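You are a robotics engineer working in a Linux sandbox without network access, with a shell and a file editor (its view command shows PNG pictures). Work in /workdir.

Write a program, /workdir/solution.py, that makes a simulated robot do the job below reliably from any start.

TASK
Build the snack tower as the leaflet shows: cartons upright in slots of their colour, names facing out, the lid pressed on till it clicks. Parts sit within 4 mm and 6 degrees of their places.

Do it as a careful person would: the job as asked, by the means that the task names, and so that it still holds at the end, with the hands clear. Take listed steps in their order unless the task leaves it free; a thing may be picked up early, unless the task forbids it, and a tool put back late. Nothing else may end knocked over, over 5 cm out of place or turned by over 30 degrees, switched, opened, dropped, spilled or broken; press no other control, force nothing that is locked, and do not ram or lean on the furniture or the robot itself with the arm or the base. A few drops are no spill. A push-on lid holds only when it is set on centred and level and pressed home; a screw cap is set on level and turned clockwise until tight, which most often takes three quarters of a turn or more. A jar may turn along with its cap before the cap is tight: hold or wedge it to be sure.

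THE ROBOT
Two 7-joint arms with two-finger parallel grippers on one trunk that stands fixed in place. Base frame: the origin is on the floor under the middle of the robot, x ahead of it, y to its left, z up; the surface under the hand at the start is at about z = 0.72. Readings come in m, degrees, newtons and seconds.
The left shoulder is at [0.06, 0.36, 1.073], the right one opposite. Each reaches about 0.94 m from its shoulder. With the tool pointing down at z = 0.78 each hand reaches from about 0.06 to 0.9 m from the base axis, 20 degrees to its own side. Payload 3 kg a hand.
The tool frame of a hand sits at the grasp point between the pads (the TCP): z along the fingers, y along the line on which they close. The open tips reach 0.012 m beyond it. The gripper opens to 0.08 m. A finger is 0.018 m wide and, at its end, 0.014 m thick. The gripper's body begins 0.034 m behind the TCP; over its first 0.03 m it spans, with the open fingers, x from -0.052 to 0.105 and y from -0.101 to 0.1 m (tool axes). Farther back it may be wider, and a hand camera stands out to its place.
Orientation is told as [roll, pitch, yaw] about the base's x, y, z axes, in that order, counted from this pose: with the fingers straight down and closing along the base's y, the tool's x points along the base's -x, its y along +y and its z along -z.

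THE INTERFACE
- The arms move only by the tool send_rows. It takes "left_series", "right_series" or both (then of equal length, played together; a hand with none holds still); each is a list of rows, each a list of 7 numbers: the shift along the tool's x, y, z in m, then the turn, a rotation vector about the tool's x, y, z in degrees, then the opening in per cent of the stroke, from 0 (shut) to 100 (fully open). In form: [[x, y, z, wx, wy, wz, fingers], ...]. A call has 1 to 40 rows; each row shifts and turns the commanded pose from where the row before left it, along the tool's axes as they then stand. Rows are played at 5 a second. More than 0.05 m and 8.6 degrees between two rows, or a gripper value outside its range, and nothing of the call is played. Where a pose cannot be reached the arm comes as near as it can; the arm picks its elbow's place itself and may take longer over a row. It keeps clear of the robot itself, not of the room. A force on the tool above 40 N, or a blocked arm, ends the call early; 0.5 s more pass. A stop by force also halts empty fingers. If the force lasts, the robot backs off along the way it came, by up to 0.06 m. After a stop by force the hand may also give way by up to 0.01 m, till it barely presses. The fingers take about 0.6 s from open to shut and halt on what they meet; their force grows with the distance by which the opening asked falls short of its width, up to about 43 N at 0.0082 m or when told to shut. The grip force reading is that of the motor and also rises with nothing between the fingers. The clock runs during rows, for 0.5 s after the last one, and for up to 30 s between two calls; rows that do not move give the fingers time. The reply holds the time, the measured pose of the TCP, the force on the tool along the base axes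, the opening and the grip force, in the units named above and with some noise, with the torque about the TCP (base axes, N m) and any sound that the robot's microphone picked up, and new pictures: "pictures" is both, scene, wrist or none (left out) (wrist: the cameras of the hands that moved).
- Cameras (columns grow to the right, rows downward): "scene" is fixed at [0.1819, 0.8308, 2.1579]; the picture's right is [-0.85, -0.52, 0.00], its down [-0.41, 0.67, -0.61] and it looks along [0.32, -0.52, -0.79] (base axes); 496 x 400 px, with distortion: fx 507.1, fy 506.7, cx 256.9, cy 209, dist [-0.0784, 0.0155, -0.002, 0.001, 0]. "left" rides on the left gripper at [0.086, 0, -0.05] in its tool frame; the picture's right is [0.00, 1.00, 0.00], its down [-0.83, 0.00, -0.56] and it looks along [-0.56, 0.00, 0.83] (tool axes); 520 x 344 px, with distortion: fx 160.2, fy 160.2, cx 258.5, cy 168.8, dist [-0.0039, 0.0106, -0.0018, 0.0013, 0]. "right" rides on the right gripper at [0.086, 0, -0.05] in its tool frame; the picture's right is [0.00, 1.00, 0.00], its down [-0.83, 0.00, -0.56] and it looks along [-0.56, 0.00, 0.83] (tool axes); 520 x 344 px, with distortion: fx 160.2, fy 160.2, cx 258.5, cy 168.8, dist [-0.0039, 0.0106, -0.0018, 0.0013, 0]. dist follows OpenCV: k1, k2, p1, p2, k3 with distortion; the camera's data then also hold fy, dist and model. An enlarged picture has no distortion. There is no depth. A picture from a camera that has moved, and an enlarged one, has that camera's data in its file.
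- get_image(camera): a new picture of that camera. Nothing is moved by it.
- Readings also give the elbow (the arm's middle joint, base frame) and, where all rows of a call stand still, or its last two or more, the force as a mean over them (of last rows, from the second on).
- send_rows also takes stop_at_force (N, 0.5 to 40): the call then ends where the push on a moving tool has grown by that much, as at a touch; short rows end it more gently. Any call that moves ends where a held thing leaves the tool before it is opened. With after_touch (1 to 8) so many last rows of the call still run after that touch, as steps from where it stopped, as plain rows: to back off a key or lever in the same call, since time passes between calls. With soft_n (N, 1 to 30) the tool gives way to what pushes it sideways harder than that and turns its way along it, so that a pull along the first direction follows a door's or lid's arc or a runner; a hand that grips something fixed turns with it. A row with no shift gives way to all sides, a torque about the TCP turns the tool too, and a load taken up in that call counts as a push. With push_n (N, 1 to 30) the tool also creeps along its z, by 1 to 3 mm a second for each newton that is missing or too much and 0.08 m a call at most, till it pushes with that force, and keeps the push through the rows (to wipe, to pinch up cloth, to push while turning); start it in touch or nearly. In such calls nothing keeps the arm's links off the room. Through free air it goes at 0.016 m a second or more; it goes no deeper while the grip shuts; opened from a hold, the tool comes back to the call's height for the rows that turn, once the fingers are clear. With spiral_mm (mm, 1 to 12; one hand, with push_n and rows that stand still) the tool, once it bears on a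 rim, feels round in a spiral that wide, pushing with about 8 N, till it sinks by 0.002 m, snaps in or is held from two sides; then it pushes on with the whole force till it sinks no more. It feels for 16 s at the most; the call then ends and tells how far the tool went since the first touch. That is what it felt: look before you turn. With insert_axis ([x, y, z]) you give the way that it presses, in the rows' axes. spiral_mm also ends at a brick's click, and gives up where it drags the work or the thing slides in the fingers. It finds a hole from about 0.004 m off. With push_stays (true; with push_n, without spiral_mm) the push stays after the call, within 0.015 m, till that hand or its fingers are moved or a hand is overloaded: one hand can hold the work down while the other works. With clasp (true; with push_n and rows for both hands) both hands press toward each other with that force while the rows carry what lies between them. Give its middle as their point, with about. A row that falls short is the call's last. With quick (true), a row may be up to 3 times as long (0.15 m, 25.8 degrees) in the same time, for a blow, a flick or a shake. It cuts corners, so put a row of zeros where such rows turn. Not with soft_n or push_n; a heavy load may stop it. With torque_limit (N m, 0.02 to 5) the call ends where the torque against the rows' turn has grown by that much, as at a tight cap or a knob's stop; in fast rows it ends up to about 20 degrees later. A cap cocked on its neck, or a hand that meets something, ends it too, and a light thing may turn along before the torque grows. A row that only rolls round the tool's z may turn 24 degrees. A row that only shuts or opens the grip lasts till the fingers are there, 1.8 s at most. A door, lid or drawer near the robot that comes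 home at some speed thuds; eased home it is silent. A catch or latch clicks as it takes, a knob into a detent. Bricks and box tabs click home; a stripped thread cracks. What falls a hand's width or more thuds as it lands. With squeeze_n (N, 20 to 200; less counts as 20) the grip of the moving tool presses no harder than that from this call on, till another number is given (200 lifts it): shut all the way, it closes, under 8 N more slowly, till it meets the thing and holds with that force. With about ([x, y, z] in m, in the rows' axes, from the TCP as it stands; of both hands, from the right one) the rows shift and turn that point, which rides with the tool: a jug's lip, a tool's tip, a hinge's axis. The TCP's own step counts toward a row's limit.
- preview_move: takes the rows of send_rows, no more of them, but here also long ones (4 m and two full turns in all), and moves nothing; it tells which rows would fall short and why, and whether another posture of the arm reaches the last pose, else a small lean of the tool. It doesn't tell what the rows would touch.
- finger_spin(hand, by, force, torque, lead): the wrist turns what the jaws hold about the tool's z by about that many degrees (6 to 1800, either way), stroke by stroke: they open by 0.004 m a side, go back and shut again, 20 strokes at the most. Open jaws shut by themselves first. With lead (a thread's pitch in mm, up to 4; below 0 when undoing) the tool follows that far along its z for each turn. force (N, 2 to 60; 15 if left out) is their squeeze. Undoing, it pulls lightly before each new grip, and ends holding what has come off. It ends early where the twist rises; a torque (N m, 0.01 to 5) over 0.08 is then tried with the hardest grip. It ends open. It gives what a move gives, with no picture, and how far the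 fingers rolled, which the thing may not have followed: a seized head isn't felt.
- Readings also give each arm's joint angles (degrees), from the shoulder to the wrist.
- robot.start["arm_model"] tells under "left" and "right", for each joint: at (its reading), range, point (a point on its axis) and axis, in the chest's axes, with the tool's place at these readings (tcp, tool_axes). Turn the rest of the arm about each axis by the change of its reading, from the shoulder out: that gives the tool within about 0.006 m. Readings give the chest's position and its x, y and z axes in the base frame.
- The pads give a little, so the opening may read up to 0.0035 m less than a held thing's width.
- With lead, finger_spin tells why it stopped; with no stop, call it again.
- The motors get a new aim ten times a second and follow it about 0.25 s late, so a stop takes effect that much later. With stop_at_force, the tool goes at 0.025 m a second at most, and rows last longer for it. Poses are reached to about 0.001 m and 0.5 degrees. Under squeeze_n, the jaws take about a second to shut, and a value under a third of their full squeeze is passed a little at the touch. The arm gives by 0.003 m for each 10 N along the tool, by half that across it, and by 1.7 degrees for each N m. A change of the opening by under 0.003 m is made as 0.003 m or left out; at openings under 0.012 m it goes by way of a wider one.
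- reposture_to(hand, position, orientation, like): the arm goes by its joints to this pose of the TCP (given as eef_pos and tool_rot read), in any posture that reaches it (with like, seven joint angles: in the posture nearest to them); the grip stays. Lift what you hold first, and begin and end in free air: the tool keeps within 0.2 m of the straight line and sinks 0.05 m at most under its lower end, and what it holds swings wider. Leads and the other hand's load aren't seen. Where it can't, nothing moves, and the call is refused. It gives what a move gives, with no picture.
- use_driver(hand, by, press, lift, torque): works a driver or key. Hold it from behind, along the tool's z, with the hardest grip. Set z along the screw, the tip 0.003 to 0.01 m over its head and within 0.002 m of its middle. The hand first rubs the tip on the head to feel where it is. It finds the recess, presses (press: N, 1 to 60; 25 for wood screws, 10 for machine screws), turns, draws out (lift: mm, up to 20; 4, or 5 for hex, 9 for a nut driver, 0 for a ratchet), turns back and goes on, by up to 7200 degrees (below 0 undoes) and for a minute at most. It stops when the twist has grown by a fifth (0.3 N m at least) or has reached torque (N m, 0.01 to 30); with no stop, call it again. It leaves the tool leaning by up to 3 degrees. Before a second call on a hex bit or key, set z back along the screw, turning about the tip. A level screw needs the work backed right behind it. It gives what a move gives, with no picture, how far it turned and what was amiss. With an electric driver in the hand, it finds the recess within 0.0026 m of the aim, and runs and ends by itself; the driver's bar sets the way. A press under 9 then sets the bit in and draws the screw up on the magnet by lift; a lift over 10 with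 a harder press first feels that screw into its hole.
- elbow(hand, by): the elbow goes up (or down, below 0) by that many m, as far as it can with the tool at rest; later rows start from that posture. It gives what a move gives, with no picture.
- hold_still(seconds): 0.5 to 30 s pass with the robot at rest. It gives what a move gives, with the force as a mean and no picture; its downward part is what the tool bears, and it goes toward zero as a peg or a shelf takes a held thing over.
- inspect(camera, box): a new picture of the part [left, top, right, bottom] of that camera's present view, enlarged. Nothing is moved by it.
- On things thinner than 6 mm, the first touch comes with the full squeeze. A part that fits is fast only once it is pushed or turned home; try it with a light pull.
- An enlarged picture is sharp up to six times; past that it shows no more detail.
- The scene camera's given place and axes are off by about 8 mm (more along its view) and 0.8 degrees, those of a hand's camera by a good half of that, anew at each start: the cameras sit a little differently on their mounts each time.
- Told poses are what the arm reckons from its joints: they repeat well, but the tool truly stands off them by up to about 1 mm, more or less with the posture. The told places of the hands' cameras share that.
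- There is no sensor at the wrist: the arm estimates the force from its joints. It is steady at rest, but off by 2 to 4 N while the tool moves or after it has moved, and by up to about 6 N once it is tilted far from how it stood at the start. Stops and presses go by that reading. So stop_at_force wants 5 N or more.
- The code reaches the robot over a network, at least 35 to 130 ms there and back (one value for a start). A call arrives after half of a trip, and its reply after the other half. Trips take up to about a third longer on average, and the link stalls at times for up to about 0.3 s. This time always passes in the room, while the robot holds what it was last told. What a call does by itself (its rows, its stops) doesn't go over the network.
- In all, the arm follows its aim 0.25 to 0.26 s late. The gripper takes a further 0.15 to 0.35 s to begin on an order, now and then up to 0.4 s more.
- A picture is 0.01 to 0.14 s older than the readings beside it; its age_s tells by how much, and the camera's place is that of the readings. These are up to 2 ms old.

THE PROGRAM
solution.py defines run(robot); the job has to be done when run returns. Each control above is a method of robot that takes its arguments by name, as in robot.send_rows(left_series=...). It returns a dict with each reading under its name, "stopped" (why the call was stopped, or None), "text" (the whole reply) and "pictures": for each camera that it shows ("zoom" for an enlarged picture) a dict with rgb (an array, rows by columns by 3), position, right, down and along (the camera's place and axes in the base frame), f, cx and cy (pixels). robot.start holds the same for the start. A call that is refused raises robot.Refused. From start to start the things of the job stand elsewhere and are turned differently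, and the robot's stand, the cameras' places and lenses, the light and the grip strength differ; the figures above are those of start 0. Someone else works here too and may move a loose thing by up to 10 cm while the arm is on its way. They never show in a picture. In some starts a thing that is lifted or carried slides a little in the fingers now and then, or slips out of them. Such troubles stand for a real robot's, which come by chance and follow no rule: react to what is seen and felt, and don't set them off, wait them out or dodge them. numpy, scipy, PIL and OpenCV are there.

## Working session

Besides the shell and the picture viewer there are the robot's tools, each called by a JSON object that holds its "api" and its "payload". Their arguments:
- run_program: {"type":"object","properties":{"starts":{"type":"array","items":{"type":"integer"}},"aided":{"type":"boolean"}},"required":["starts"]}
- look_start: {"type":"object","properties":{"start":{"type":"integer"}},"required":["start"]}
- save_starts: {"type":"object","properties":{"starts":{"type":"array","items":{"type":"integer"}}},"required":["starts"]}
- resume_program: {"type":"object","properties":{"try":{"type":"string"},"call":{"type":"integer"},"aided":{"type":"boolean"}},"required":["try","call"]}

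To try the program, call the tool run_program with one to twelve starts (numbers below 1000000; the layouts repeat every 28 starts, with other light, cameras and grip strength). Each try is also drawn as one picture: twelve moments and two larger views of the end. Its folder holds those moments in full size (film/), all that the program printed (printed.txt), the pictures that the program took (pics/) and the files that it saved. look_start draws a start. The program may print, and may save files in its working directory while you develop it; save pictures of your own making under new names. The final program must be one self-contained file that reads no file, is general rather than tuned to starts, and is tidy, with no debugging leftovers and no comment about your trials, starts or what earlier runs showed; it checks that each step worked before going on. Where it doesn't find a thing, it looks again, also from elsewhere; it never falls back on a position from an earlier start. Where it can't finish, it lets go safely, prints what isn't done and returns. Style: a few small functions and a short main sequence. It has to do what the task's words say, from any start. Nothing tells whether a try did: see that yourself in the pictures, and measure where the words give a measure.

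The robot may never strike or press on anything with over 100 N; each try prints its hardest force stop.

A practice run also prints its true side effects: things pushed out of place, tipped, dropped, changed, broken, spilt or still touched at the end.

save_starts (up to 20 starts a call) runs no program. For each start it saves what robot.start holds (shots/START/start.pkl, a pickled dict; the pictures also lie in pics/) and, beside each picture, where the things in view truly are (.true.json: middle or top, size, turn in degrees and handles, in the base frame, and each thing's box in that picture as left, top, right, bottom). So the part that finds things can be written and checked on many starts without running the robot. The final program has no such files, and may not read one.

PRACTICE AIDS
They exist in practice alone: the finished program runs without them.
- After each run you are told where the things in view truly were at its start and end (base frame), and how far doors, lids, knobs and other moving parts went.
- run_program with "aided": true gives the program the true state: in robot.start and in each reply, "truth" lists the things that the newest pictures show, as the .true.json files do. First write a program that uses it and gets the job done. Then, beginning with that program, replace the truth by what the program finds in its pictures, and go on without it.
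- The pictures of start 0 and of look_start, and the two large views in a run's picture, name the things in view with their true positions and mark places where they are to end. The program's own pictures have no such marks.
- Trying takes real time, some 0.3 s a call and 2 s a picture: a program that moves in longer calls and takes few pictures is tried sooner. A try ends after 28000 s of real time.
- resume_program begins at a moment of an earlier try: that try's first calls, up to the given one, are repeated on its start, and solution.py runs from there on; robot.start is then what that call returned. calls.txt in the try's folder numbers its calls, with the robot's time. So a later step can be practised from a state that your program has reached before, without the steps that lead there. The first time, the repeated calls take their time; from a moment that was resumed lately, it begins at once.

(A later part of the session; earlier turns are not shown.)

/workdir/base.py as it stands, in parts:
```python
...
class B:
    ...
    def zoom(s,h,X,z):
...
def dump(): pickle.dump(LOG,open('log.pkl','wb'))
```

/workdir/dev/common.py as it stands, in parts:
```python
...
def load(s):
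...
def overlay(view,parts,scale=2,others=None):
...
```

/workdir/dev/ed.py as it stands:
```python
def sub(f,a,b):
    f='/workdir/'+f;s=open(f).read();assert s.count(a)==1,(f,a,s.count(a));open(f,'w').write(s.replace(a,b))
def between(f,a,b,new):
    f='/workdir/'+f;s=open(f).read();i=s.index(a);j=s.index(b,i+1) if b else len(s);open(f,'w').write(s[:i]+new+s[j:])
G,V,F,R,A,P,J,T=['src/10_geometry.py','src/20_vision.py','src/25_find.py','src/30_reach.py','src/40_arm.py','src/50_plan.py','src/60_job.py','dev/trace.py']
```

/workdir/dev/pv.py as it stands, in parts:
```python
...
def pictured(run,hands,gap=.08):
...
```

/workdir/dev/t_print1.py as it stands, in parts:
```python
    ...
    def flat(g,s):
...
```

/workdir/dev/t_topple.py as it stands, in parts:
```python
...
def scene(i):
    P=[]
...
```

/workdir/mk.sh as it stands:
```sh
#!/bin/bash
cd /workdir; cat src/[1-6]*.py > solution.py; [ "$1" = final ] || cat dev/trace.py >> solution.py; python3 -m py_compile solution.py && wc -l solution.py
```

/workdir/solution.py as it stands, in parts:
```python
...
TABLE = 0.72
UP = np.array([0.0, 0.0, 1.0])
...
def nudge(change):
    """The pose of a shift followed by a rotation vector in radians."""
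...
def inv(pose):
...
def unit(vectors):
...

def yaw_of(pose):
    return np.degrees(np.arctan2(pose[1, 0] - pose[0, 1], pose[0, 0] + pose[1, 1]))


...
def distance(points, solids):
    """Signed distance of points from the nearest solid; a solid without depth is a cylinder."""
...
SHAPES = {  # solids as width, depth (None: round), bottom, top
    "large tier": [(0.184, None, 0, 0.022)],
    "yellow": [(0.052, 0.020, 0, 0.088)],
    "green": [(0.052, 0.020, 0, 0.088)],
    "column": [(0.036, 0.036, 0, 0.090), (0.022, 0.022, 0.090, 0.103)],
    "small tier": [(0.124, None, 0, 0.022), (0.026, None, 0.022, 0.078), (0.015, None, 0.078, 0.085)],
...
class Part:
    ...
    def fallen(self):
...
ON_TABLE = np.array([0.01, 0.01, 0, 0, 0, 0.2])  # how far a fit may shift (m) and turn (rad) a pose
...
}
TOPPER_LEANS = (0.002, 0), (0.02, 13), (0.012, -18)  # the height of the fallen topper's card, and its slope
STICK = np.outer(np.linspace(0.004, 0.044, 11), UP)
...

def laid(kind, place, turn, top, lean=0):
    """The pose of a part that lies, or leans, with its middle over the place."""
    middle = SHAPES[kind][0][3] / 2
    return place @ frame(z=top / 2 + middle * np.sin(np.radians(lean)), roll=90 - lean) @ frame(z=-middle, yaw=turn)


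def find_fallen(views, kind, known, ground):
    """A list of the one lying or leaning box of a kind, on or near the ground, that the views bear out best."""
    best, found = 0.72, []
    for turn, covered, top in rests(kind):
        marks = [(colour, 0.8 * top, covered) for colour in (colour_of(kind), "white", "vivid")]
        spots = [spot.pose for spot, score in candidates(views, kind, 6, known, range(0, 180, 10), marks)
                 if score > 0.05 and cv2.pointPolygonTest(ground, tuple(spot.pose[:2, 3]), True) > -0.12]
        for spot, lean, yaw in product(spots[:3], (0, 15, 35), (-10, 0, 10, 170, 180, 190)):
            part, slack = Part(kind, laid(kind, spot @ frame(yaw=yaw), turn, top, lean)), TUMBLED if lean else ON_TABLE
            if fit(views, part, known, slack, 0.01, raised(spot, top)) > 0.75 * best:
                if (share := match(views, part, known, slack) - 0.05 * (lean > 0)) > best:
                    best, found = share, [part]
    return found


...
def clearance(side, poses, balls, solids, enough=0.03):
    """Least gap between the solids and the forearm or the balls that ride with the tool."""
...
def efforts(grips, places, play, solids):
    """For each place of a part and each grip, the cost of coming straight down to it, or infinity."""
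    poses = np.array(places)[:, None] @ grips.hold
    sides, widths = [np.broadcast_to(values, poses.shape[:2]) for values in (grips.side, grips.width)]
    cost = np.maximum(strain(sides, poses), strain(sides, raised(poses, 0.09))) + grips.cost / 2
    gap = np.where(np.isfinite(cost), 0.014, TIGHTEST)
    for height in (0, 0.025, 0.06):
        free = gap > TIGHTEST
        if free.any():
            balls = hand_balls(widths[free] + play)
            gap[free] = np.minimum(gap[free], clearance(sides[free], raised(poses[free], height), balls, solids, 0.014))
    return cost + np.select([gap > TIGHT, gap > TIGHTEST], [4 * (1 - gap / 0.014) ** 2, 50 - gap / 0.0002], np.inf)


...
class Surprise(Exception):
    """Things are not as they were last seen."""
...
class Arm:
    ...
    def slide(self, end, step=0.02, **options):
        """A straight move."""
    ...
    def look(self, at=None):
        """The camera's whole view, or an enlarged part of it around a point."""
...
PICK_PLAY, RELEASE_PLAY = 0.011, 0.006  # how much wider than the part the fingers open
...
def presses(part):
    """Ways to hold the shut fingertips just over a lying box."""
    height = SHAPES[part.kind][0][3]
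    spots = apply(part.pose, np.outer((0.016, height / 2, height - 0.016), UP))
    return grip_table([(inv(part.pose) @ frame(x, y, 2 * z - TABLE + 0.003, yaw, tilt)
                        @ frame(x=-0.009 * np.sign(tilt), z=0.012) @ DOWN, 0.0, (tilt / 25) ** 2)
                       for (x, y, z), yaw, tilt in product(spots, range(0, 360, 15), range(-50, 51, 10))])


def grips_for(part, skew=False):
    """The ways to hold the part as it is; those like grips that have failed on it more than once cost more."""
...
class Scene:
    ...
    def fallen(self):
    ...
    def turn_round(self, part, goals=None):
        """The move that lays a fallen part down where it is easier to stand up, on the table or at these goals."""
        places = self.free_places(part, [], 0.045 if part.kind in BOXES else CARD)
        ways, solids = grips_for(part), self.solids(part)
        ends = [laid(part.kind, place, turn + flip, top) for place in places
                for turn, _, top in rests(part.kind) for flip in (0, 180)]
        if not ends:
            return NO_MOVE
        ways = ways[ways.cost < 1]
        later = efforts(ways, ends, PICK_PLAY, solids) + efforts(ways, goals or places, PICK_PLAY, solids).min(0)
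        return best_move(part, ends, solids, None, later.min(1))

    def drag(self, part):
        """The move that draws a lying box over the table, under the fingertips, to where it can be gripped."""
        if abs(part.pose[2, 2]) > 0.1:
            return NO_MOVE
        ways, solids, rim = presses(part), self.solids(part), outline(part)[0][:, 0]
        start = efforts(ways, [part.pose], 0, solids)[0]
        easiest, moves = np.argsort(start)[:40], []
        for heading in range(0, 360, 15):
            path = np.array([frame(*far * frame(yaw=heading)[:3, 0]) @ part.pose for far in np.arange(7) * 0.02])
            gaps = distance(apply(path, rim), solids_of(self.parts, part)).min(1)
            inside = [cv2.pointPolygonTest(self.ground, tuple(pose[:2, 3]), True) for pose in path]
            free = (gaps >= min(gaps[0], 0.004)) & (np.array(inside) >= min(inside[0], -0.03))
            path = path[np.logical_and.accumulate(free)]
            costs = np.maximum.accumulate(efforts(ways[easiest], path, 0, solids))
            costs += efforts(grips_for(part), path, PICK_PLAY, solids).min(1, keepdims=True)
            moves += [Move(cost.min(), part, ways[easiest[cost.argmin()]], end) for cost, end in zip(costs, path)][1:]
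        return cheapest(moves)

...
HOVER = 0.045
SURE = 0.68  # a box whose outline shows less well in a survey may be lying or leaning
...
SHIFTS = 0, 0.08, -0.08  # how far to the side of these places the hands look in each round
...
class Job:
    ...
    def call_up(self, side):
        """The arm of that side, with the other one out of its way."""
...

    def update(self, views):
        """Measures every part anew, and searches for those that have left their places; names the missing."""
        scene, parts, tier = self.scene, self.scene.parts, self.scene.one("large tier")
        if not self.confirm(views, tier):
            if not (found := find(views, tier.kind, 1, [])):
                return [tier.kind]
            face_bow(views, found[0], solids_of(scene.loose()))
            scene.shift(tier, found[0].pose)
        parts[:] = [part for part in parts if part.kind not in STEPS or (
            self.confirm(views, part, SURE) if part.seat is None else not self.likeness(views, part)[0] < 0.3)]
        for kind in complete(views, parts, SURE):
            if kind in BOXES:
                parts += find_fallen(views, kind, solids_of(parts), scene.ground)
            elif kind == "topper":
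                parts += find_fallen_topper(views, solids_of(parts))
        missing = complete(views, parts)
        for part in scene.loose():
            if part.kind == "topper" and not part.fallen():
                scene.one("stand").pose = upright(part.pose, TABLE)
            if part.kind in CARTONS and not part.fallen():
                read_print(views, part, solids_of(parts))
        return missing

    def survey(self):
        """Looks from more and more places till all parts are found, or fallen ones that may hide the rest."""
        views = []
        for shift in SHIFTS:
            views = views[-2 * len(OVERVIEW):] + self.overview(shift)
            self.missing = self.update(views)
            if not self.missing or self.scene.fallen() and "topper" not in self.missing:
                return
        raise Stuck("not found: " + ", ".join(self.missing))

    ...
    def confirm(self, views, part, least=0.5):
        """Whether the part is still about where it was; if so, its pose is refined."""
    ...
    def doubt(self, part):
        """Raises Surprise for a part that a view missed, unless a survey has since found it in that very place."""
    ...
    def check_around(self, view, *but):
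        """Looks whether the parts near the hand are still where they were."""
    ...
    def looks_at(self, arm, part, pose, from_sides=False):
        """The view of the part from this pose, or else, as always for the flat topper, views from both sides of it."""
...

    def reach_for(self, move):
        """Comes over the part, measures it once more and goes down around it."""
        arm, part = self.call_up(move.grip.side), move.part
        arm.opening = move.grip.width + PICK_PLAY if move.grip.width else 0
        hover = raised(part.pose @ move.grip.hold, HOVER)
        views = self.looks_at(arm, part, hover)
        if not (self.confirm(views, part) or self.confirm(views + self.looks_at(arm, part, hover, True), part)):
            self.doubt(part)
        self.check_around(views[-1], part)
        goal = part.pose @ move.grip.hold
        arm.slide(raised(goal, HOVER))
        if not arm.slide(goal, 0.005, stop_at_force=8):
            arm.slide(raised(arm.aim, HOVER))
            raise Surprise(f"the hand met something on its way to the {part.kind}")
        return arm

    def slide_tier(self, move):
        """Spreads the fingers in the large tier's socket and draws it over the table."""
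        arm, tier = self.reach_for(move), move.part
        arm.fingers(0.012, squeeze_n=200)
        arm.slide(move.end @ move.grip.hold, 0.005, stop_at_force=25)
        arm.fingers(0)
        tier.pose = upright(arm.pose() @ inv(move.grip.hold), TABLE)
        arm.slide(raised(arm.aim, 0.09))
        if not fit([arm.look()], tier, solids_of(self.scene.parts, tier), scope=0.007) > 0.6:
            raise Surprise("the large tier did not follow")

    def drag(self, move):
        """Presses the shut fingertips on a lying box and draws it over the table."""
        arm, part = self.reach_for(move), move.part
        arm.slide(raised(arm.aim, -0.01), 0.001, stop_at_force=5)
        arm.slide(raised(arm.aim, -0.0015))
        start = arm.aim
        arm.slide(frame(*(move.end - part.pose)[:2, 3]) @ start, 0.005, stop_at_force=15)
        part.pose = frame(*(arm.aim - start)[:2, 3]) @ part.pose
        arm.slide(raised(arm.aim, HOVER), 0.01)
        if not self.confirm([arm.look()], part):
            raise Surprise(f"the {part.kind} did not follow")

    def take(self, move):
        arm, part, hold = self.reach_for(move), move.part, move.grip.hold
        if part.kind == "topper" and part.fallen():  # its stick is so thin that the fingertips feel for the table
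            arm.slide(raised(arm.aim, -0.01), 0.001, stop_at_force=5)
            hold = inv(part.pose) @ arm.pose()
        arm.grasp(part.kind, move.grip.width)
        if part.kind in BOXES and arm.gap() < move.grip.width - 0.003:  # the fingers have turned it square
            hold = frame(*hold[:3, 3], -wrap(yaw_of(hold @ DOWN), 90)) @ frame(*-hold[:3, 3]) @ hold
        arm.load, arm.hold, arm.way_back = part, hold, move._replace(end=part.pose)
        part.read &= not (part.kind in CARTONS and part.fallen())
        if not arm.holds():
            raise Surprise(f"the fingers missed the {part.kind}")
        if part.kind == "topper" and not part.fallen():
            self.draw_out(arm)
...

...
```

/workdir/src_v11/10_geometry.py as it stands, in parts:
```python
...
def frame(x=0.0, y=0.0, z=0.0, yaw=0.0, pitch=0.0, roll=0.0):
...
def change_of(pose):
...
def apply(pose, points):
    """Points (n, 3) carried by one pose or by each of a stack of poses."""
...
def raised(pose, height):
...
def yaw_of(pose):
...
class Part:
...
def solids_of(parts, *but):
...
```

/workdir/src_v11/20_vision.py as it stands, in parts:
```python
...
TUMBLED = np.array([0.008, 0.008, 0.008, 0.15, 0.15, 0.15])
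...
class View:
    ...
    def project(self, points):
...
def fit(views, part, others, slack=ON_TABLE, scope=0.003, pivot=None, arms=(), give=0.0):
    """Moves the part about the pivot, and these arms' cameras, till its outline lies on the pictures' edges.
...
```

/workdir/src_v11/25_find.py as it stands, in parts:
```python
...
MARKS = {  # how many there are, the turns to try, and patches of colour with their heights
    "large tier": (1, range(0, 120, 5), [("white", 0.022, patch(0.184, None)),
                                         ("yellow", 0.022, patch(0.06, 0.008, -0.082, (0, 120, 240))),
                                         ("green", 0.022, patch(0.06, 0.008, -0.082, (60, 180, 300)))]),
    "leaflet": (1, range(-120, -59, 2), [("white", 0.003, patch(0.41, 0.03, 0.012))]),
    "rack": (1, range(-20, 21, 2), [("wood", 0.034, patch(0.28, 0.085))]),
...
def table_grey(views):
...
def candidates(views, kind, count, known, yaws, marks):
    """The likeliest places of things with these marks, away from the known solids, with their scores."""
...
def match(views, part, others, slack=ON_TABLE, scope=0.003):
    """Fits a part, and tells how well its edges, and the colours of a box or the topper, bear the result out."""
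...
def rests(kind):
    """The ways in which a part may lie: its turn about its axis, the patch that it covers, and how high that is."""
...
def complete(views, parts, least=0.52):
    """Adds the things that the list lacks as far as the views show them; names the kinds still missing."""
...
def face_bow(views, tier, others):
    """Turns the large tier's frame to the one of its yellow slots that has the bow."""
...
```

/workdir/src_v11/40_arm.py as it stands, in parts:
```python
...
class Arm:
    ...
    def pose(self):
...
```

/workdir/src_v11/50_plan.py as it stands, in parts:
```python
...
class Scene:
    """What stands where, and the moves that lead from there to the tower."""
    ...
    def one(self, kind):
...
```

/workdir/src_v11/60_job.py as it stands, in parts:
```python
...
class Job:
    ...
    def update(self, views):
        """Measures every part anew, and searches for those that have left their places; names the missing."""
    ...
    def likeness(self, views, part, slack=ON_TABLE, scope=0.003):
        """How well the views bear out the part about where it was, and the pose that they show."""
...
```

```bash
cd /workdir && cat dev/pv.py; echo; cat dev/lv.py; echo; head -30 dev/t_stress.py; python3 - <<'E'
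import glob,json
fs=sorted(glob.glob('runs/062_start193/pics/*zoom.png'))
print(json.load(open(fs[0][:-3]+'json')).keys())
print(' '.join('%d:%.2f,%.2f'%(i,*json.load(open(f[:-3]+'json'))['position'][:2]) for i,f in enumerate(fs[:78])))
E
```

```text
# views from the pictures that a try saved
from common import *
import json
def _cam(j):
    t=frame(*j['position']);t[:3,:3]=Rotation.from_matrix(np.column_stack([j[a] for a in('right','down','along')])).as_matrix();return t
CAM=frame(.086,0,-.05);CAM[:3,:3]=Rotation.from_matrix(np.column_stack([[0,1,0],[-.826,0,-.5635],[-.5635,0,.826]])).as_matrix()
def pictured(run,hands,gap=.08):
    arms={n[0]:FakeArm(n) for n in SIDES};V=[]
    for f,h in zip(sorted(glob.glob(f'/workdir/runs/{run}/pics/*zoom.png')),hands):
        j=json.load(open(f[:-3]+'json'));j['rgb']=cv2.imread(f)[...,::-1];tool=_cam(j)@inv(CAM)
        v=View(arms[h],j,tool,gap);v.tool=tool;v.file=f[-12:];V.append(v)
    return arms,V

# load logged views
from common import *
def logged(run):
    D=pickle.load(open(f'/workdir/runs/{run}/log.pkl','rb'))
    arms={n:FakeArm(n) for n in SIDES}
    for n in arms: arms[n].mount=D['mount'][n];arms[n].grey=D['grey'][n]
    V=[]
    for v in D['views']:
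        t=v['told'];rgb=cv2.imdecode(v['rgb'],1)
        pic=dict(rgb=rgb,f=v['focal'],cx=v['middle'][0],cy=v['middle'][1],position=t[:3,3],right=t[:3,0],down=t[:3,1],along=t[:3,2])
        w=View(arms[v['arm']],pic,v['tool'],v['gap']);w.tool=v['tool'];w.gap=v['gap'];w.truth=v['truth'];w.call=v['call']
        w.parts=[]
        for k,p,s in v['parts']:
            q=Part(k,p);q.seat=s;w.parts.append(q)
        V.append(w)
    return V
if __name__=='__main__':
    V=logged(sys.argv[1]);sc=float(sys.argv[2]);ims=[]
    for i in sys.argv[3:]:
        v=V[int(i)];im=overlay(v,v.parts,sc);cv2.putText(im,i,(5,20),0,.7,(255,0,0),2);ims.append(im)
    n=1 if len(ims)==1 else 2
    while len(ims)%n: ims.append(ims[0]*0)
    cv2.imwrite('/workdir/o.png',np.vstack([np.hstack(ims[i:i+n]) for i in range(0,len(ims),n)]))

from common import *
import os
W=pickle.load(open('/workdir/dev/worlds28.pkl','rb'))
def say(m):
    t=np.degrees(np.arccos(min(1,-m.grip.hold[2,2])))
    return '%s%s%s:%s%.0f/%.1f'%(m.part.kind[0],'>' if m.seat is not None else '-ASIDE',m.seat if m.seat is not None else '','l' if m.grip.side>0 else 'r',t,m.cost)
def shove(sc,rng,kinds):
    for _ in range(50):
        L=sc.loose(kinds)
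        if not L: return ''
        p=L[rng.integers(len(L))];a=rng.uniform(0,6.283);d=rng.uniform(.03,.1)
        q=frame(d*np.cos(a),d*np.sin(a))@p.pose@frame(yaw=rng.uniform(-20,20))
        rim=apply(q,outline(Part(p.kind,q))[0][:,0])
        if distance(rim,solids_of(sc.parts,p)).min()>.006 and cv2.pointPolygonTest(sc.ground,tuple(q[:2,3]),True)>-.05:
            p.pose=q;return 'SHOVE-%s'%p.kind[0]
    return ''
def save(sc,name): pickle.dump(([(p.kind,p.pose,p.seat) for p in sc.parts],sc.ground),open('/workdir/dev/fails/%s.pkl'%name,'wb'))
def restore(name):
    L,g=pickle.load(open('/workdir/dev/fails/%s.pkl'%name,'rb'));P=[]
    for k,p,s in L: q=Part(k,p);q.seat=s;q.read=True;P.append(q)
    sc=Scene(P);sc.ground=g;return sc
def go(sc,name,rng=None,when=(),keep=True):
    o=[];n=0
    for k in STEPS:
        for i in range(14):
            if not sc.open_seats(k): break
            if n in when: o.append(shove(sc,rng,ORDER[1:-1]))
            n+=1
            m=sc.rescue(k) or sc.next_move(k)
            if m.cost==np.inf or i==13:
dict_keys(['position', 'right', 'down', 'along', 'f', 'cx', 'cy', 'age_s'])
0:0.43,-0.28 1:0.51,-0.06 2:0.83,-0.12 3:0.89,-0.30 4:0.43,0.28 5:0.51,0.06 6:0.82,0.12 7:0.88,0.30 8:0.73,0.08 9:0.66,0.09 10:0.63,0.02 11:0.73,0.00 12:0.66,-0.01 13:0.63,0.06 14:0.55,0.28 15:0.64,0.29 16:0.43,0.28 17:0.51,0.06 18:0.82,0.12 19:0.88,0.30 20:0.43,-0.28 21:0.51,-0.06 22:0.83,-0.12 23:0.89,-0.30 24:0.63,0.15 25:0.69,0.13 26:0.72,0.37 27:0.72,0.37 28:0.66,0.16 29:0.72,0.28 30:0.43,0.28 31:0.52,0.06 32:0.82,0.12 33:0.89,0.30 34:0.43,-0.28 35:0.51,-0.06 36:0.83,-0.12 37:0.89,-0.30 38:0.39,-0.36 39:0.47,-0.14 40:0.79,-0.20 41:0.85,-0.38 42:0.40,0.36 43:0.47,0.14 44:0.78,0.20 45:0.85,0.38 46:0.63,0.28 47:0.67,0.22 48:0.68,0.26 49:0.66,0.17 50:0.44,0.28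 51:0.52,0.06 52:0.82,0.12 53:0.89,0.30 54:0.43,-0.28 55:0.51,-0.06 56:0.82,-0.12 57:0.89,-0.30 58:0.39,-0.36 59:0.47,-0.14 60:0.78,-0.20 61:0.85,-0.38 62:0.40,0.36 63:0.48,0.14 64:0.78,0.20 65:0.85,0.38 66:0.74,0.32 67:0.69,0.10 68:0.67,0.22 69:0.44,0.28 70:0.52,0.06 71:0.82,0.12 72:0.89,0.30 73:0.43,-0.28 74:0.51,-0.06 75:0.83,-0.12 76:0.89,-0.30 77:0.67,0.22
```

```bash
cd /workdir/dev && mkdir -p keep && cp -r ../runs/062_start193/pics keep/062_193 && cat > a193.py <<'E'
from t_stress import *
from pv import pictured
exec(open('/workdir/src/60_job.py').read())
hands=list('rrrrllll'+'lllrrr'+'ll'+'llllrrrr'+'l'*6+'llllrrrrrrrrllll'+'llll'+'llllrrrrrrrrllll'+'lll'+'llllrrrr'+'l')
arms,V=pictured('062_start193',hands);arms['r'].grey=table_grey(V[:4]);arms['l'].grey=table_grey(V[4:8]);A=list(arms.values())
for tier,_ in candidates(V[:8],'large tier',5,[],*MARKS['large tier'][1:]):
    fit(V[:8],tier,[],scope=.012,arms=A);f=fit(V[:8],tier,[],scope=.008,arms=A)
    if f>.5: break
    for a in A: a.mount=np.eye(4)
parts=[tier];print(complete(V[:8],parts,.68) and complete(V[:8],parts));print(fit(V[:14],tier,solids_of(parts,tier),arms=A));face_bow(V[:14],tier,solids_of(parts,tier))
sc=Scene(parts);parts.append(Part("stand", raised(sc.one("topper").pose, -0.006)))
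job=Job.__new__(Job);job.scene=sc
def tell(W):
    for p in parts:
        if p.kind in('yellow','column'):
            print('   ',p.kind,apply(p.pose,np.array([[0,0,.044]]))[0].round(4),'slopes',np.degrees(np.arcsin(p.pose[2,:3])).round(),'%.2f'%job.likeness(W,p,TUMBLED/10)[0])
if __name__=='__main__':
    ims=[]
    for (a,b),i in (((16,24),25),((30,38),47),((30,46),47),((50,58),68),((50,66),68),((69,77),77)):
        t=time.time();print(a,b,job.update(V[a:b]),'%.0fs'%(time.time()-t));tell(V[a:b]);ims.append(cv2.resize(overlay(V[i],parts,1),(530,352)))
    cv2.imwrite('/workdir/o.png',np.vstack([np.hstack(ims[:3]),np.hstack(ims[3:])]))
E
OMP_NUM_THREADS=1 python3 a193.py
```

```text
Still running in the background as job /tmp/bash_jobs.1000/901f08ddb450 (pid 4074).
```

View /workdir/o.png

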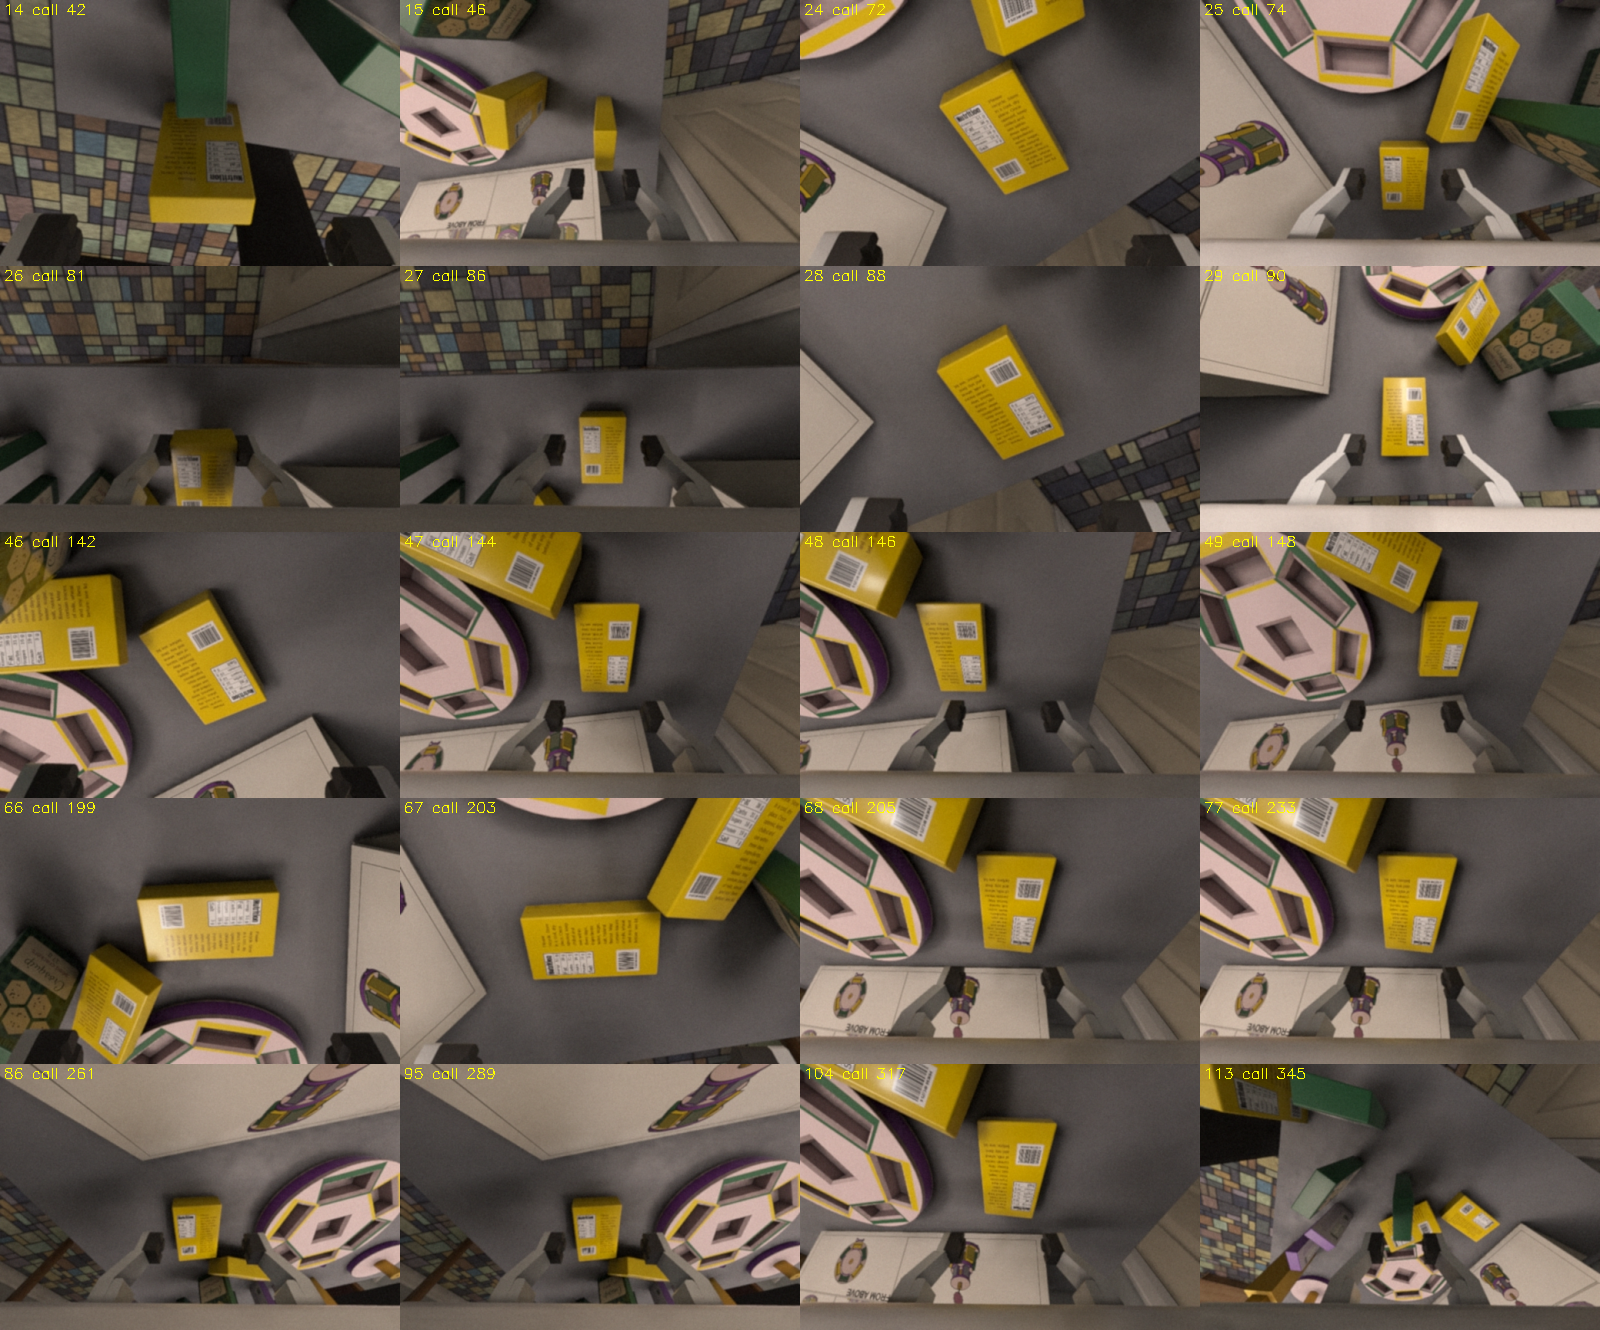

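```bash
cat /tmp/bash_jobs.1000/901f08ddb450/stdout /tmp/bash_jobs.1000/901f08ddb450/stderr | tail -30; ps aux --sort=-%cpu | head -5 | cut -c1-200; ls /workdir/dev/keep/062_193 | wc -l
```

```text
USER       PID %CPU %MEM    VSZ   RSS TTY      STAT START   TIME COMMAND
root         1  0.5  0.3  65804 13468 ?        S<Ll 05:30   0:32 /process_api --firecracker-init --addr 0.0.0.0:2024 --max-ws-buffer-size 32768 --block-local-connections --log-vsock-port 5002 --contro
root       458  0.4  0.0      0     0 ?        I    05:30   0:23 [kdamond.0]
404
```

```bash
cat /tmp/bash_jobs.1000/901f08ddb450/stdout /tmp/bash_jobs.1000/901f08ddb450/stderr | tail -40
```

```text
[]
0.8101778878630939
16 24 ['yellow'] 99s
    yellow [0.4304 0.2568 0.764 ] slopes [ 0.  0. 90.] 0.90
    column [4.776e-01 5.000e-04 7.640e-01] slopes [ 0.  0. 90.] 0.81
    yellow [0.7232 0.2281 0.73  ] slopes [ 0. 90.  0.] 0.76
30 38 ['yellow', 'yellow'] 96s
    yellow [0.4306 0.2571 0.764 ] slopes [ 0.  0. 90.] 0.90
    column [4.775e-01 6.000e-04 7.640e-01] slopes [ 0.  0. 90.] 0.80
30 46 ['yellow'] 172s
    yellow [0.4303 0.2569 0.764 ] slopes [ 0.  0. 90.] 0.90
    column [4.775e-01 6.000e-04 7.640e-01] slopes [ 0.  0. 90.] 0.82
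    yellow [0.7213 0.2091 0.73  ] slopes [ 0. 90.  0.] 0.72
50 58 ['yellow'] 51s
    yellow [0.4305 0.257  0.764 ] slopes [ 0.  0. 90.] 0.89
    column [4.777e-01 5.000e-04 7.640e-01] slopes [ 0.  0. 90.] 0.82
    yellow [0.7216 0.2084 0.73  ] slopes [-0. 90.  0.] 0.71
50 66 ['yellow'] 115s
    yellow [0.4304 0.2568 0.764 ] slopes [ 0.  0. 90.] 0.91
    column [4.776e-01 6.000e-04 7.640e-01] slopes [ 0.  0. 90.] 0.82
    yellow [0.7214 0.2089 0.73  ] slopes [-0. 90.  0.] 0.73
69 77 ['yellow', 'yellow'] 91s
    yellow [0.4301 0.2568 0.764 ] slopes [ 0.  0. 90.] 0.89
    column [4.776e-01 2.000e-04 7.640e-01] slopes [ 0.  0. 90.] 0.83
```

View /workdir/o.png

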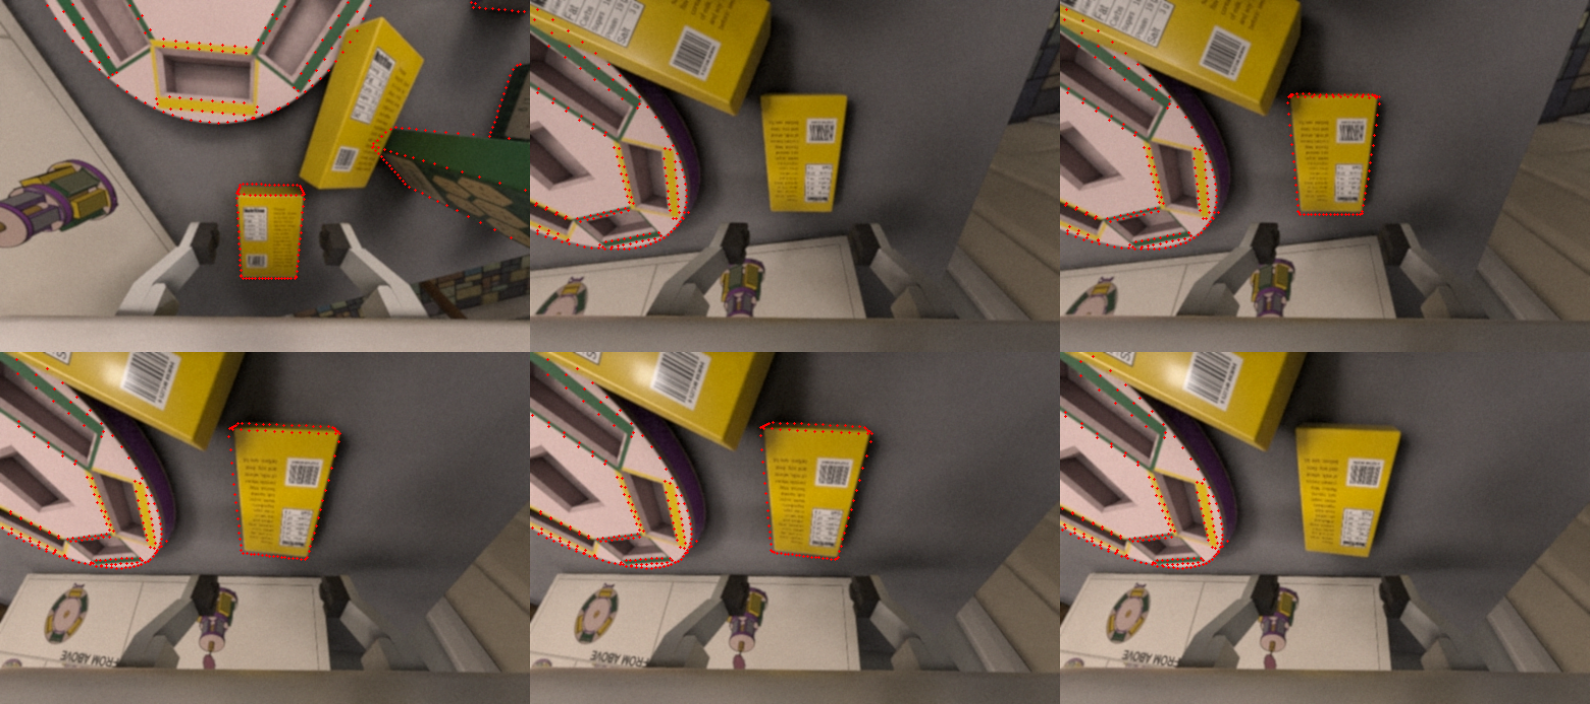

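```bash
cd /workdir/dev && cat > b193.py <<'E'
exec(open('a193.py').read().split("if __name__")[0])
parts[:]=[p for p in parts if not(p.kind=='yellow' and p.pose[0,3]>.6)]
pickle.dump(([(p.kind,p.pose,p.seat) for p in sc.parts],sc.ground,{a.name:(a.mount,a.grey) for a in A}),open('fails/193a.pkl','wb'))
K=solids_of(parts);import cProfile,pstats
for W in (V[16:24],V[69:77]):
  for turn,covered,top in rests('yellow'):
    marks=[(c,.8*top,covered) for c in('yellow','white','vivid')]
    S=list(candidates(W,'yellow',6,K,range(0,180,10),marks))
    print(turn,[(s.pose[:2,3].round(3).tolist(),round(yaw_of(s.pose)),round(float(x),2)) for s,x in S])
    for s,x in S[:3]:
        if np.linalg.norm(s.pose[:2,3]-[.64,.155])>.04: continue
        for roll,yaw in product((-30,30),(-10,0,10,170,180,190)):
            R=frame(yaw=yaw,roll=80)@frame(yaw=turn+roll);h=abs(R[2,:3])@[.026,.01,.044]
            p=Part('yellow',s.pose@frame(z=h)@R@frame(z=-.044))
            pr=cProfile.Profile();pr.enable();f=fit(W,p,K,TUMBLED,.01,raised(s.pose,top));pr.disable();m=match(W,p,K,TUMBLED)
            if m>.5: print('   ',roll,yaw,'%.2f %.2f'%(f,m),apply(p.pose,np.array([[0,0,.044]]))[0].round(4),np.degrees(np.arcsin(p.pose[2,:3])).round())
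pstats.Stats(pr).sort_stats('cumtime').print_stats(8)
E
OMP_NUM_THREADS=1 python3 b193.py | cut -c1-230
```

```text
[]
0.8101778878630939
0 [([0.723, 0.231], 160, 0.32), ([0.63, 0.156], 140, 0.29), ([0.738, 0.249], 80, 0.27), ([0.717, 0.258], 70, 0.23), ([0.648, 0.177], 30, 0.23), ([0.711, 0.21], 10, 0.22)]
    -30 -10 0.83 0.84 [0.6338 0.1583 0.7402] [-27.  63.   0.]
    -30 0 0.83 0.83 [0.6338 0.1584 0.7402] [-27.  63.   0.]
    -30 10 0.83 0.84 [0.6338 0.1583 0.7402] [-27.  63.   0.]
    -30 170 0.54 0.57 [0.6337 0.1575 0.7413] [-15.  75.  -1.]
    -30 180 0.57 0.62 [0.6336 0.1576 0.7379] [-10.  80.   0.]
    -30 190 0.61 0.63 [0.6337 0.1576 0.7378] [-10.  80.   0.]
    30 -10 0.59 0.59 [0.6332 0.1576 0.7388] [15. 74.  6.]
    30 0 0.60 0.59 [0.6333 0.1576 0.7388] [15. 74.  5.]
    30 10 0.60 0.59 [0.6333 0.1576 0.7388] [15. 74.  5.]
    30 170 0.56 0.55 [0.63   0.1602 0.7488] [29. 59. 10.]
    30 180 0.83 0.82 [0.6338 0.1583 0.7402] [27. 63. -1.]
    30 190 0.82 0.82 [0.6338 0.1583 0.7402] [27. 63. -1.]
90 [([0.651, 0.147], 150, 0.25), ([0.636, 0.129], 140, 0.18), ([0.663, 0.168], 150, 0.17), ([0.723, 0.222], 0, 0.16), ([0.618, 0.114], 120, 0.12), ([0.849, -0.453], 0, 0.12)]
    -30 -10 0.50 0.50 [0.6513 0.1463 0.7476] [55. 28. 20.]
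    -30 0 0.55 0.56 [0.647  0.1479 0.7466] [71. 14. 13.]
    -30 10 0.54 0.55 [0.6488 0.1467 0.7474] [73. 13. 11.]
    -30 170 0.50 0.57 [0.6435 0.1523 0.7468] [43. 45. 10.]
    -30 180 0.55 0.58 [0.6418 0.1528 0.7454] [42. 46. 10.]
    30 -10 0.51 0.55 [0.6444 0.1494 0.7492] [ 49. -39.   9.]
    30 0 0.54 0.56 [0.6489 0.1475 0.745 ] [ 55. -30.  15.]
    30 10 0.50 0.51 [0.6501 0.1461 0.7529] [ 62. -24.  13.]
    30 180 0.49 0.50 [0.6478 0.1443 0.7468] [ 62. -20.  18.]
    -30 190 0.49 0.50 [0.6306 0.1338 0.7436] [41. 43. 19.]
    30 -10 0.48 0.50 [0.639  0.131  0.7601] [ 61. -22.  18.]
    30 0 0.56 0.55 [0.6361 0.1285 0.759 ] [ 46. -40.  15.]
    -30 10 0.49 0.51 [0.6593 0.1691 0.7565] [73. 10. 13.]
0 [([0.723, 0.21], 80, 0.3), ([0.63, 0.156], 140, 0.29), ([0.696, 0.207], 160, 0.24), ([0.744, 0.201], 0, 0.22), ([0.624, 0.132], 50, 0.2), ([0.645, 0.177], 30, 0.2)]
    -30 -10 0.81 0.81 [0.6337 0.1582 0.7404] [-27.  63.   0.]
    -30 0 0.81 0.81 [0.6337 0.1582 0.7404] [-27.  63.   0.]
    -30 10 0.59 0.80 [0.6337 0.1581 0.7404] [-27.  63.   0.]
    -30 170 0.56 0.59 [0.6337 0.1576 0.7396] [-14.  76.  -0.]
    -30 180 0.60 0.59 [0.6337 0.1575 0.7394] [-14.  76.  -0.]
    -30 190 0.59 0.59 [0.6337 0.1575 0.7395] [-14.  76.  -0.]
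    30 -10 0.58 0.59 [0.6334 0.1574 0.7398] [16. 73.  6.]
    30 0 0.58 0.60 [0.6334 0.1575 0.7396] [16. 73.  6.]
    30 10 0.58 0.60 [0.6334 0.1574 0.7397] [16. 73.  6.]
    30 170 0.52 0.80 [0.6337 0.1581 0.7405] [27. 63. -0.]
    30 180 0.80 0.80 [0.6337 0.158  0.7405] [27. 63. -0.]
    30 190 0.80 0.80 [0.6337 0.158  0.7405] [27. 63. -0.]
90 [([0.651, 0.147], 150, 0.22), ([0.636, 0.129], 140, 0.18), ([0.66, 0.168], 160, 0.18), ([0.684, 0.183], 140, 0.14), ([0.708, 0.195], 70, 0.14), ([0.732, 0.192], 80, 0.12)]
    -30 0 0.55 0.55 [0.6464 0.1485 0.7455] [70. 15. 13.]
    -30 10 0.48 0.56 [0.6475 0.1471 0.7471] [69. 18. 11.]
    -30 170 0.50 0.51 [0.6459 0.1519 0.7461] [50. 35. 16.]
    -30 180 0.51 0.51 [0.6456 0.1519 0.7457] [50. 35. 16.]
    -30 190 0.52 0.54 [0.6481 0.1497 0.737 ] [51. 36. 13.]
    30 -10 0.52 0.53 [0.6454 0.1478 0.7484] [ 45. -44.   9.]
    30 0 0.54 0.55 [0.6504 0.1487 0.7442] [ 58. -30.   9.]
    30 10 0.55 0.55 [0.6508 0.1463 0.7522] [ 63. -22.  14.]
    30 190 0.52 0.53 [0.6499 0.1518 0.7521] [ 66. -22.   9.]
    -30 10 0.48 0.52 [0.6371 0.1361 0.7457] [62. 22. 16.]
    -30 190 0.51 0.51 [0.6352 0.1294 0.7437] [51. 35. 16.]
    30 10 0.53 0.55 [0.6338 0.1303 0.7491] [ 65. -23.   9.]
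    -30 -10 0.45 0.53 [0.6558 0.1697 0.7444] [59. 26. 15.]
    30 170 0.49 0.51 [0.658  0.1672 0.7578] [ 63. -24.  11.]
    30 190 0.50 0.50 [0.6549 0.1656 0.7509] [ 65. -21.  14.]
         158040 function calls in 0.423 seconds

   Ordered by: cumulative time
   List reduced from 151 to 8 due to restriction <8>

   ncalls  tottime  percall  cumtime  percall filename:lineno(function)
        1    0.011    0.011    0.422    0.422 /workdir/src/20_vision.py:145(fit)
       64    0.002    0.000    0.237    0.004 /workdir/src/20_vision.py:49(shows)
       64    0.098    0.002    0.230    0.004 /workdir/src/20_vision.py:13(hidden)
       64    0.029    0.000    0.115    0.002 /workdir/src/20_vision.py:126(nearest_edges)
     6410    0.081    0.000    0.081    0.000 {method 'reduce' of 'numpy.ufunc' objects}
     2624    0.002    0.000    0.034    0.000 {method 'min' of 'numpy.ndarray' objects}
```

```bash
cd /workdir/dev && python3 - <<'E'
from ed import *
between(F,'def laid(','def find_fallen(','''def laid(kind, place, turn, lean=0):
    """The pose of a part that lies, or leans, on the table with its middle over the place."""
    width, depth, _, height = SHAPES[kind][0]
    tilt = frame(roll=90 - lean) @ frame(yaw=turn)
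    return place @ raised(tilt, abs(tilt[2, :3]) @ [width, depth or width, height] / 2) @ frame(z=-height / 2)


def settled(box):
    """The pose in which a fallen box comes to lie once nothing props it up."""
    half = np.array(SHAPES[box.kind][0][:2]) / 2
    face = np.argmax(abs(box.pose[2, :2]) / half)
    normal = box.pose[:3, face] * np.sign(box.pose[2, face])
    level = unit(np.cross(normal, UP)) * np.arccos(min(normal[2], 1))
    return nudge(np.r_[box.pose[:2, 3], TABLE + half[face], level]) @ frame(*-box.pose[:3, 3]) @ box.pose


''')
sub(F,'def find_fallen(views, kind, known, ground):','def find_fallen(views, kind, known, ground, least):')
sub(F,'    best, found = 0.72, []\n','    best, found = least, []\n')
sub(F,'''        for spot, lean, yaw in product(spots[:3], (0, 15, 35), (-10, 0, 10, 170, 180, 190)):
            part, slack = Part(kind, laid(kind, spot @ frame(yaw=yaw), turn, top, lean)), TUMBLED if lean else ON_TABLE
''','''        for spot, (lean, roll), yaw in product(spots[:3], BOX_LEANS, (-10, 0, 10, 170, 180, 190)):
            part = Part(kind, laid(kind, spot @ frame(yaw=yaw), turn + roll, lean))
            slack = TUMBLED if lean else ON_TABLE
''')
sub(F,'TOPPER_LEANS = ','BOX_LEANS = (0, 0), (15, 0), (35, 0), (10, 30), (10, -30)  # slopes along a fallen box and across it\nTOPPER_LEANS = ')
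sub(G,'def yaw_of(','''def above(poses, height):
    """Tool poses raised as straight as can be without the fingers sweeping sideways."""
    poses = np.array(poses)
    poses[..., :3, 3] += height * unit(UP - poses[..., 2:3, 1] * poses[..., :3, 1])
    return poses


def yaw_of(''')
sub(R,'clearance(sides[free], raised(poses[free], height)','clearance(sides[free], above(poses[free], height)')
sub(P,'''    """Ways to hold the shut fingertips just over a lying box."""
    height = SHAPES[part.kind][0][3]
    spots = apply(part.pose, ''','''    """Ways to hold the shut fingertips just over a fallen box once it lies flat."""
    height = SHAPES[part.kind][0][3]
    spots = apply(settled(part), ''')
sub(P,'''laid(part.kind, place, turn + flip, top) for place in places
                for turn, _, top in rests''','''laid(part.kind, place, turn + flip) for place in places
                for turn, _, _ in rests''')
sub(P,'''        if abs(part.pose[2, 2]) > 0.1:
''','''        if abs(part.pose[2, 2]) > 0.3:
''')
sub(P,'''        easiest, moves = np.argsort(start)[:40], []
''','''        easiest, flat, moves = np.argsort(start)[:40], inv(part.pose) @ settled(part), []
''')
sub(P,'distance(apply(path, rim), solids_of(self.parts, part))','distance(apply(path @ flat, rim), solids_of(self.parts, part))')
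sub(P,'efforts(grips_for(part), path, PICK_PLAY, solids)','efforts(grips_for(part), path @ flat, PICK_PLAY, solids)')
sub(J,'def update(self, views):','def update(self, views, least=0.72):')
sub(J,'solids_of(parts), scene.ground)','solids_of(parts), scene.ground, least)')
sub(J,'self.missing = self.update(views)','self.missing = self.update(views, 0.65) if shift == SHIFTS[-1] else self.update(views)')
between(J,'    def reach_for(','    def slide_tier(','''    def come_over(self, move):
        """Brings the hand over the part, and measures it once more."""
        arm, part = self.call_up(move.grip.side), move.part
        arm.opening = move.grip.width + PICK_PLAY if move.grip.width else 0
        hover = above(part.pose @ move.grip.hold, HOVER)
        views = self.looks_at(arm, part, hover)
        if not (self.confirm(views, part) or self.confirm(views + self.looks_at(arm, part, hover, True), part)):
            self.doubt(part)
        self.check_around(views[-1], part)
        arm.slide(above(part.pose @ move.grip.hold, HOVER))
        return arm

    def reach_for(self, move):
        """Goes down around the part."""
        arm = self.come_over(move)
        if not arm.slide(move.part.pose @ move.grip.hold, 0.005, stop_at_force=8):
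            arm.slide(above(arm.aim, HOVER))
            raise Surprise(f"the hand met something on its way to the {move.part.kind}")
        return arm

''')
between(J,'    def drag(','    def take(','''    def drag(self, move):
        """Presses the shut fingertips on a fallen box and draws it over the table."""
        arm, part = self.come_over(move), move.part
        arm.slide(raised(arm.aim, -HOVER - 0.01), 0.0015, stop_at_force=5)
        start = arm.aim
        arm.slide(frame(*(move.end - part.pose)[:2, 3]) @ start, 0.003, push_n=7, stop_at_force=15)
        part.pose = frame(*(arm.aim - start)[:2, 3]) @ part.pose
        arm.slide(raised(arm.aim, HOVER), 0.01)
        if not self.confirm([arm.look()], part, SURE):
            raise Surprise(f"the {part.kind} lies otherwise now")

''')
E
cd .. && ./mk.sh && awk 'length>120' src/*.py; cp final_v11.py solution.py; cd dev; cat > c193.py <<'E'
exec(open('a193.py').read().split("if __name__")[0])
t=time.time();print(job.update(V[69:77]),time.time()-t);tell(V[69:77])
for p in sc.fallen():
    print('fit only %.2f'%fit(V[69:77],copy(p),solids_of(parts,p)),[round(float(job.likeness([v],p)[0]),2) for v in V[66:78]])
    p.read=True;print(settled(p).round(3)[:3].tolist())
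    for n in ('aside','turn_round','unblock','drag'):
        m=getattr(sc,n)(p);print('  ',n,(say(m),(m.end-m.part.pose)[:2,3].round(3)) if m.part else m.cost)
E
OMP_NUM_THREADS=1 python3 -u c193.py
```

```text
1673 solution.py
[]
0.8101778878630939
['yellow'] 110.9000735282898
    yellow [0.4302 0.2568 0.764 ] slopes [ 0.  0. 90.] 0.89
    column [4.776e-01 2.000e-04 7.640e-01] slopes [ 0.  0. 90.] 0.83
    yellow [0.6337 0.1582 0.7404] slopes [-27.  63.   0.] 0.81
fit only 0.80 [0.66, 0.74, 0.82, 0.89, 0.7, 0.99, 0.78, 0.82, 0.81, 0.83, 0.87, 0.82]
[[-0.824, 0.0, 0.566, 0.609], [0.566, -0.0, 0.824, 0.122], [0.0, 1.0, -0.0, 0.73]]
   aside ('y-ASIDE:l35/inf', array([0.081, 0.118]))
   turn_round ('y-ASIDE:l35/inf', array([0.096, 0.147]))
   unblock ('g-ASIDE:l10/5.4', array([-0.057, -0.235]))
   drag ('y-ASIDE:l84/1.6', array([0.  , 0.02]))
```

```bash
cd /workdir/dev; cat > d193.py <<'E'
exec(open('a193.py').read().split("if __name__")[0])
parts[:]=[p for p in parts if not(p.kind=='yellow' and p.pose[0,3]>.6)]
W=V[69:77]
r=Part('yellow',laid('yellow',frame(.6337,.158,TABLE,145),-27));print(match(W,r,solids_of(parts),TUMBLED));parts.append(r)
p=Part('yellow',laid('yellow',frame(.7216,.2084,TABLE,80),0));print(fit(W,p,solids_of(parts),scope=.01),fit(W,p,solids_of(parts)),match(W,p,solids_of(parts)));parts.append(p)
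for v in V[66:78]:
    q=copy(p);f=fit([v],q,solids_of(parts,p),ON_TABLE*0);q=copy(p);g=fit([v],q,solids_of(parts,p));print(v.arm.name,'%.2f %.2f'%(f,g),((q.pose-p.pose)[:2,3]*1000).round(1))
q=copy(p);print(fit(W,q,solids_of(parts,p),TUMBLED),apply(q.pose,np.array([[0,0,.044]])))
for a in A: print(change_of(a.mount).round(4))
ims=[]
for v in W:
    u=v.project(apply(p.pose,np.array([[0,0,.044]])))[0];im=overlay(v,[p],3,solids_of(parts,p));u=((u+.5)*3).astype(int)
    ims.append(cv2.getRectSubPix(im,(330,330),tuple(map(float,u))))
cv2.imwrite('/workdir/o.png',np.vstack([np.hstack(ims[:4]),np.hstack(ims[4:])]))
pickle.dump(([(p.kind,p.pose,p.seat) for p in sc.parts],sc.ground,{a.name:(a.mount,a.grey) for a in A}),open('fails/193b.pkl','wb'))
E
OMP_NUM_THREADS=1 python3 -u d193.py
```

```text
[]
0.8101778878630939
0.8082901554404145
0.6671105193075899 0.6671105193075899 0.6697736351531292
left 0.16 0.47 [-2.3  1.2]
left 0.52 0.70 [-0.7  3.4]
left 0.33 0.59 [-1.  -0.1]
left 0.79 0.86 [-2.3  0.8]
left 0.58 0.59 [-0.9 -0.6]
left 0.69 0.76 [1.2 0.7]
left 0.58 0.64 [0.4 2.2]
right 0.71 0.73 [-0.1  0.3]
right 0.72 0.71 [-1.8 -0.9]
right 0.66 0.65 [ 0.  -2.6]
right 0.64 0.62 [ 0.4 -2.8]
left 0.29 0.54 [-1.3 -0.1]
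0.7047872340425532 [[0.7214518  0.20919314 0.72782375]]
[-0.0032 -0.0011 -0.0015  0.0015 -0.002  -0.0023]
[-0.0025  0.0022  0.0016 -0.0033  0.0047  0.0021]
```

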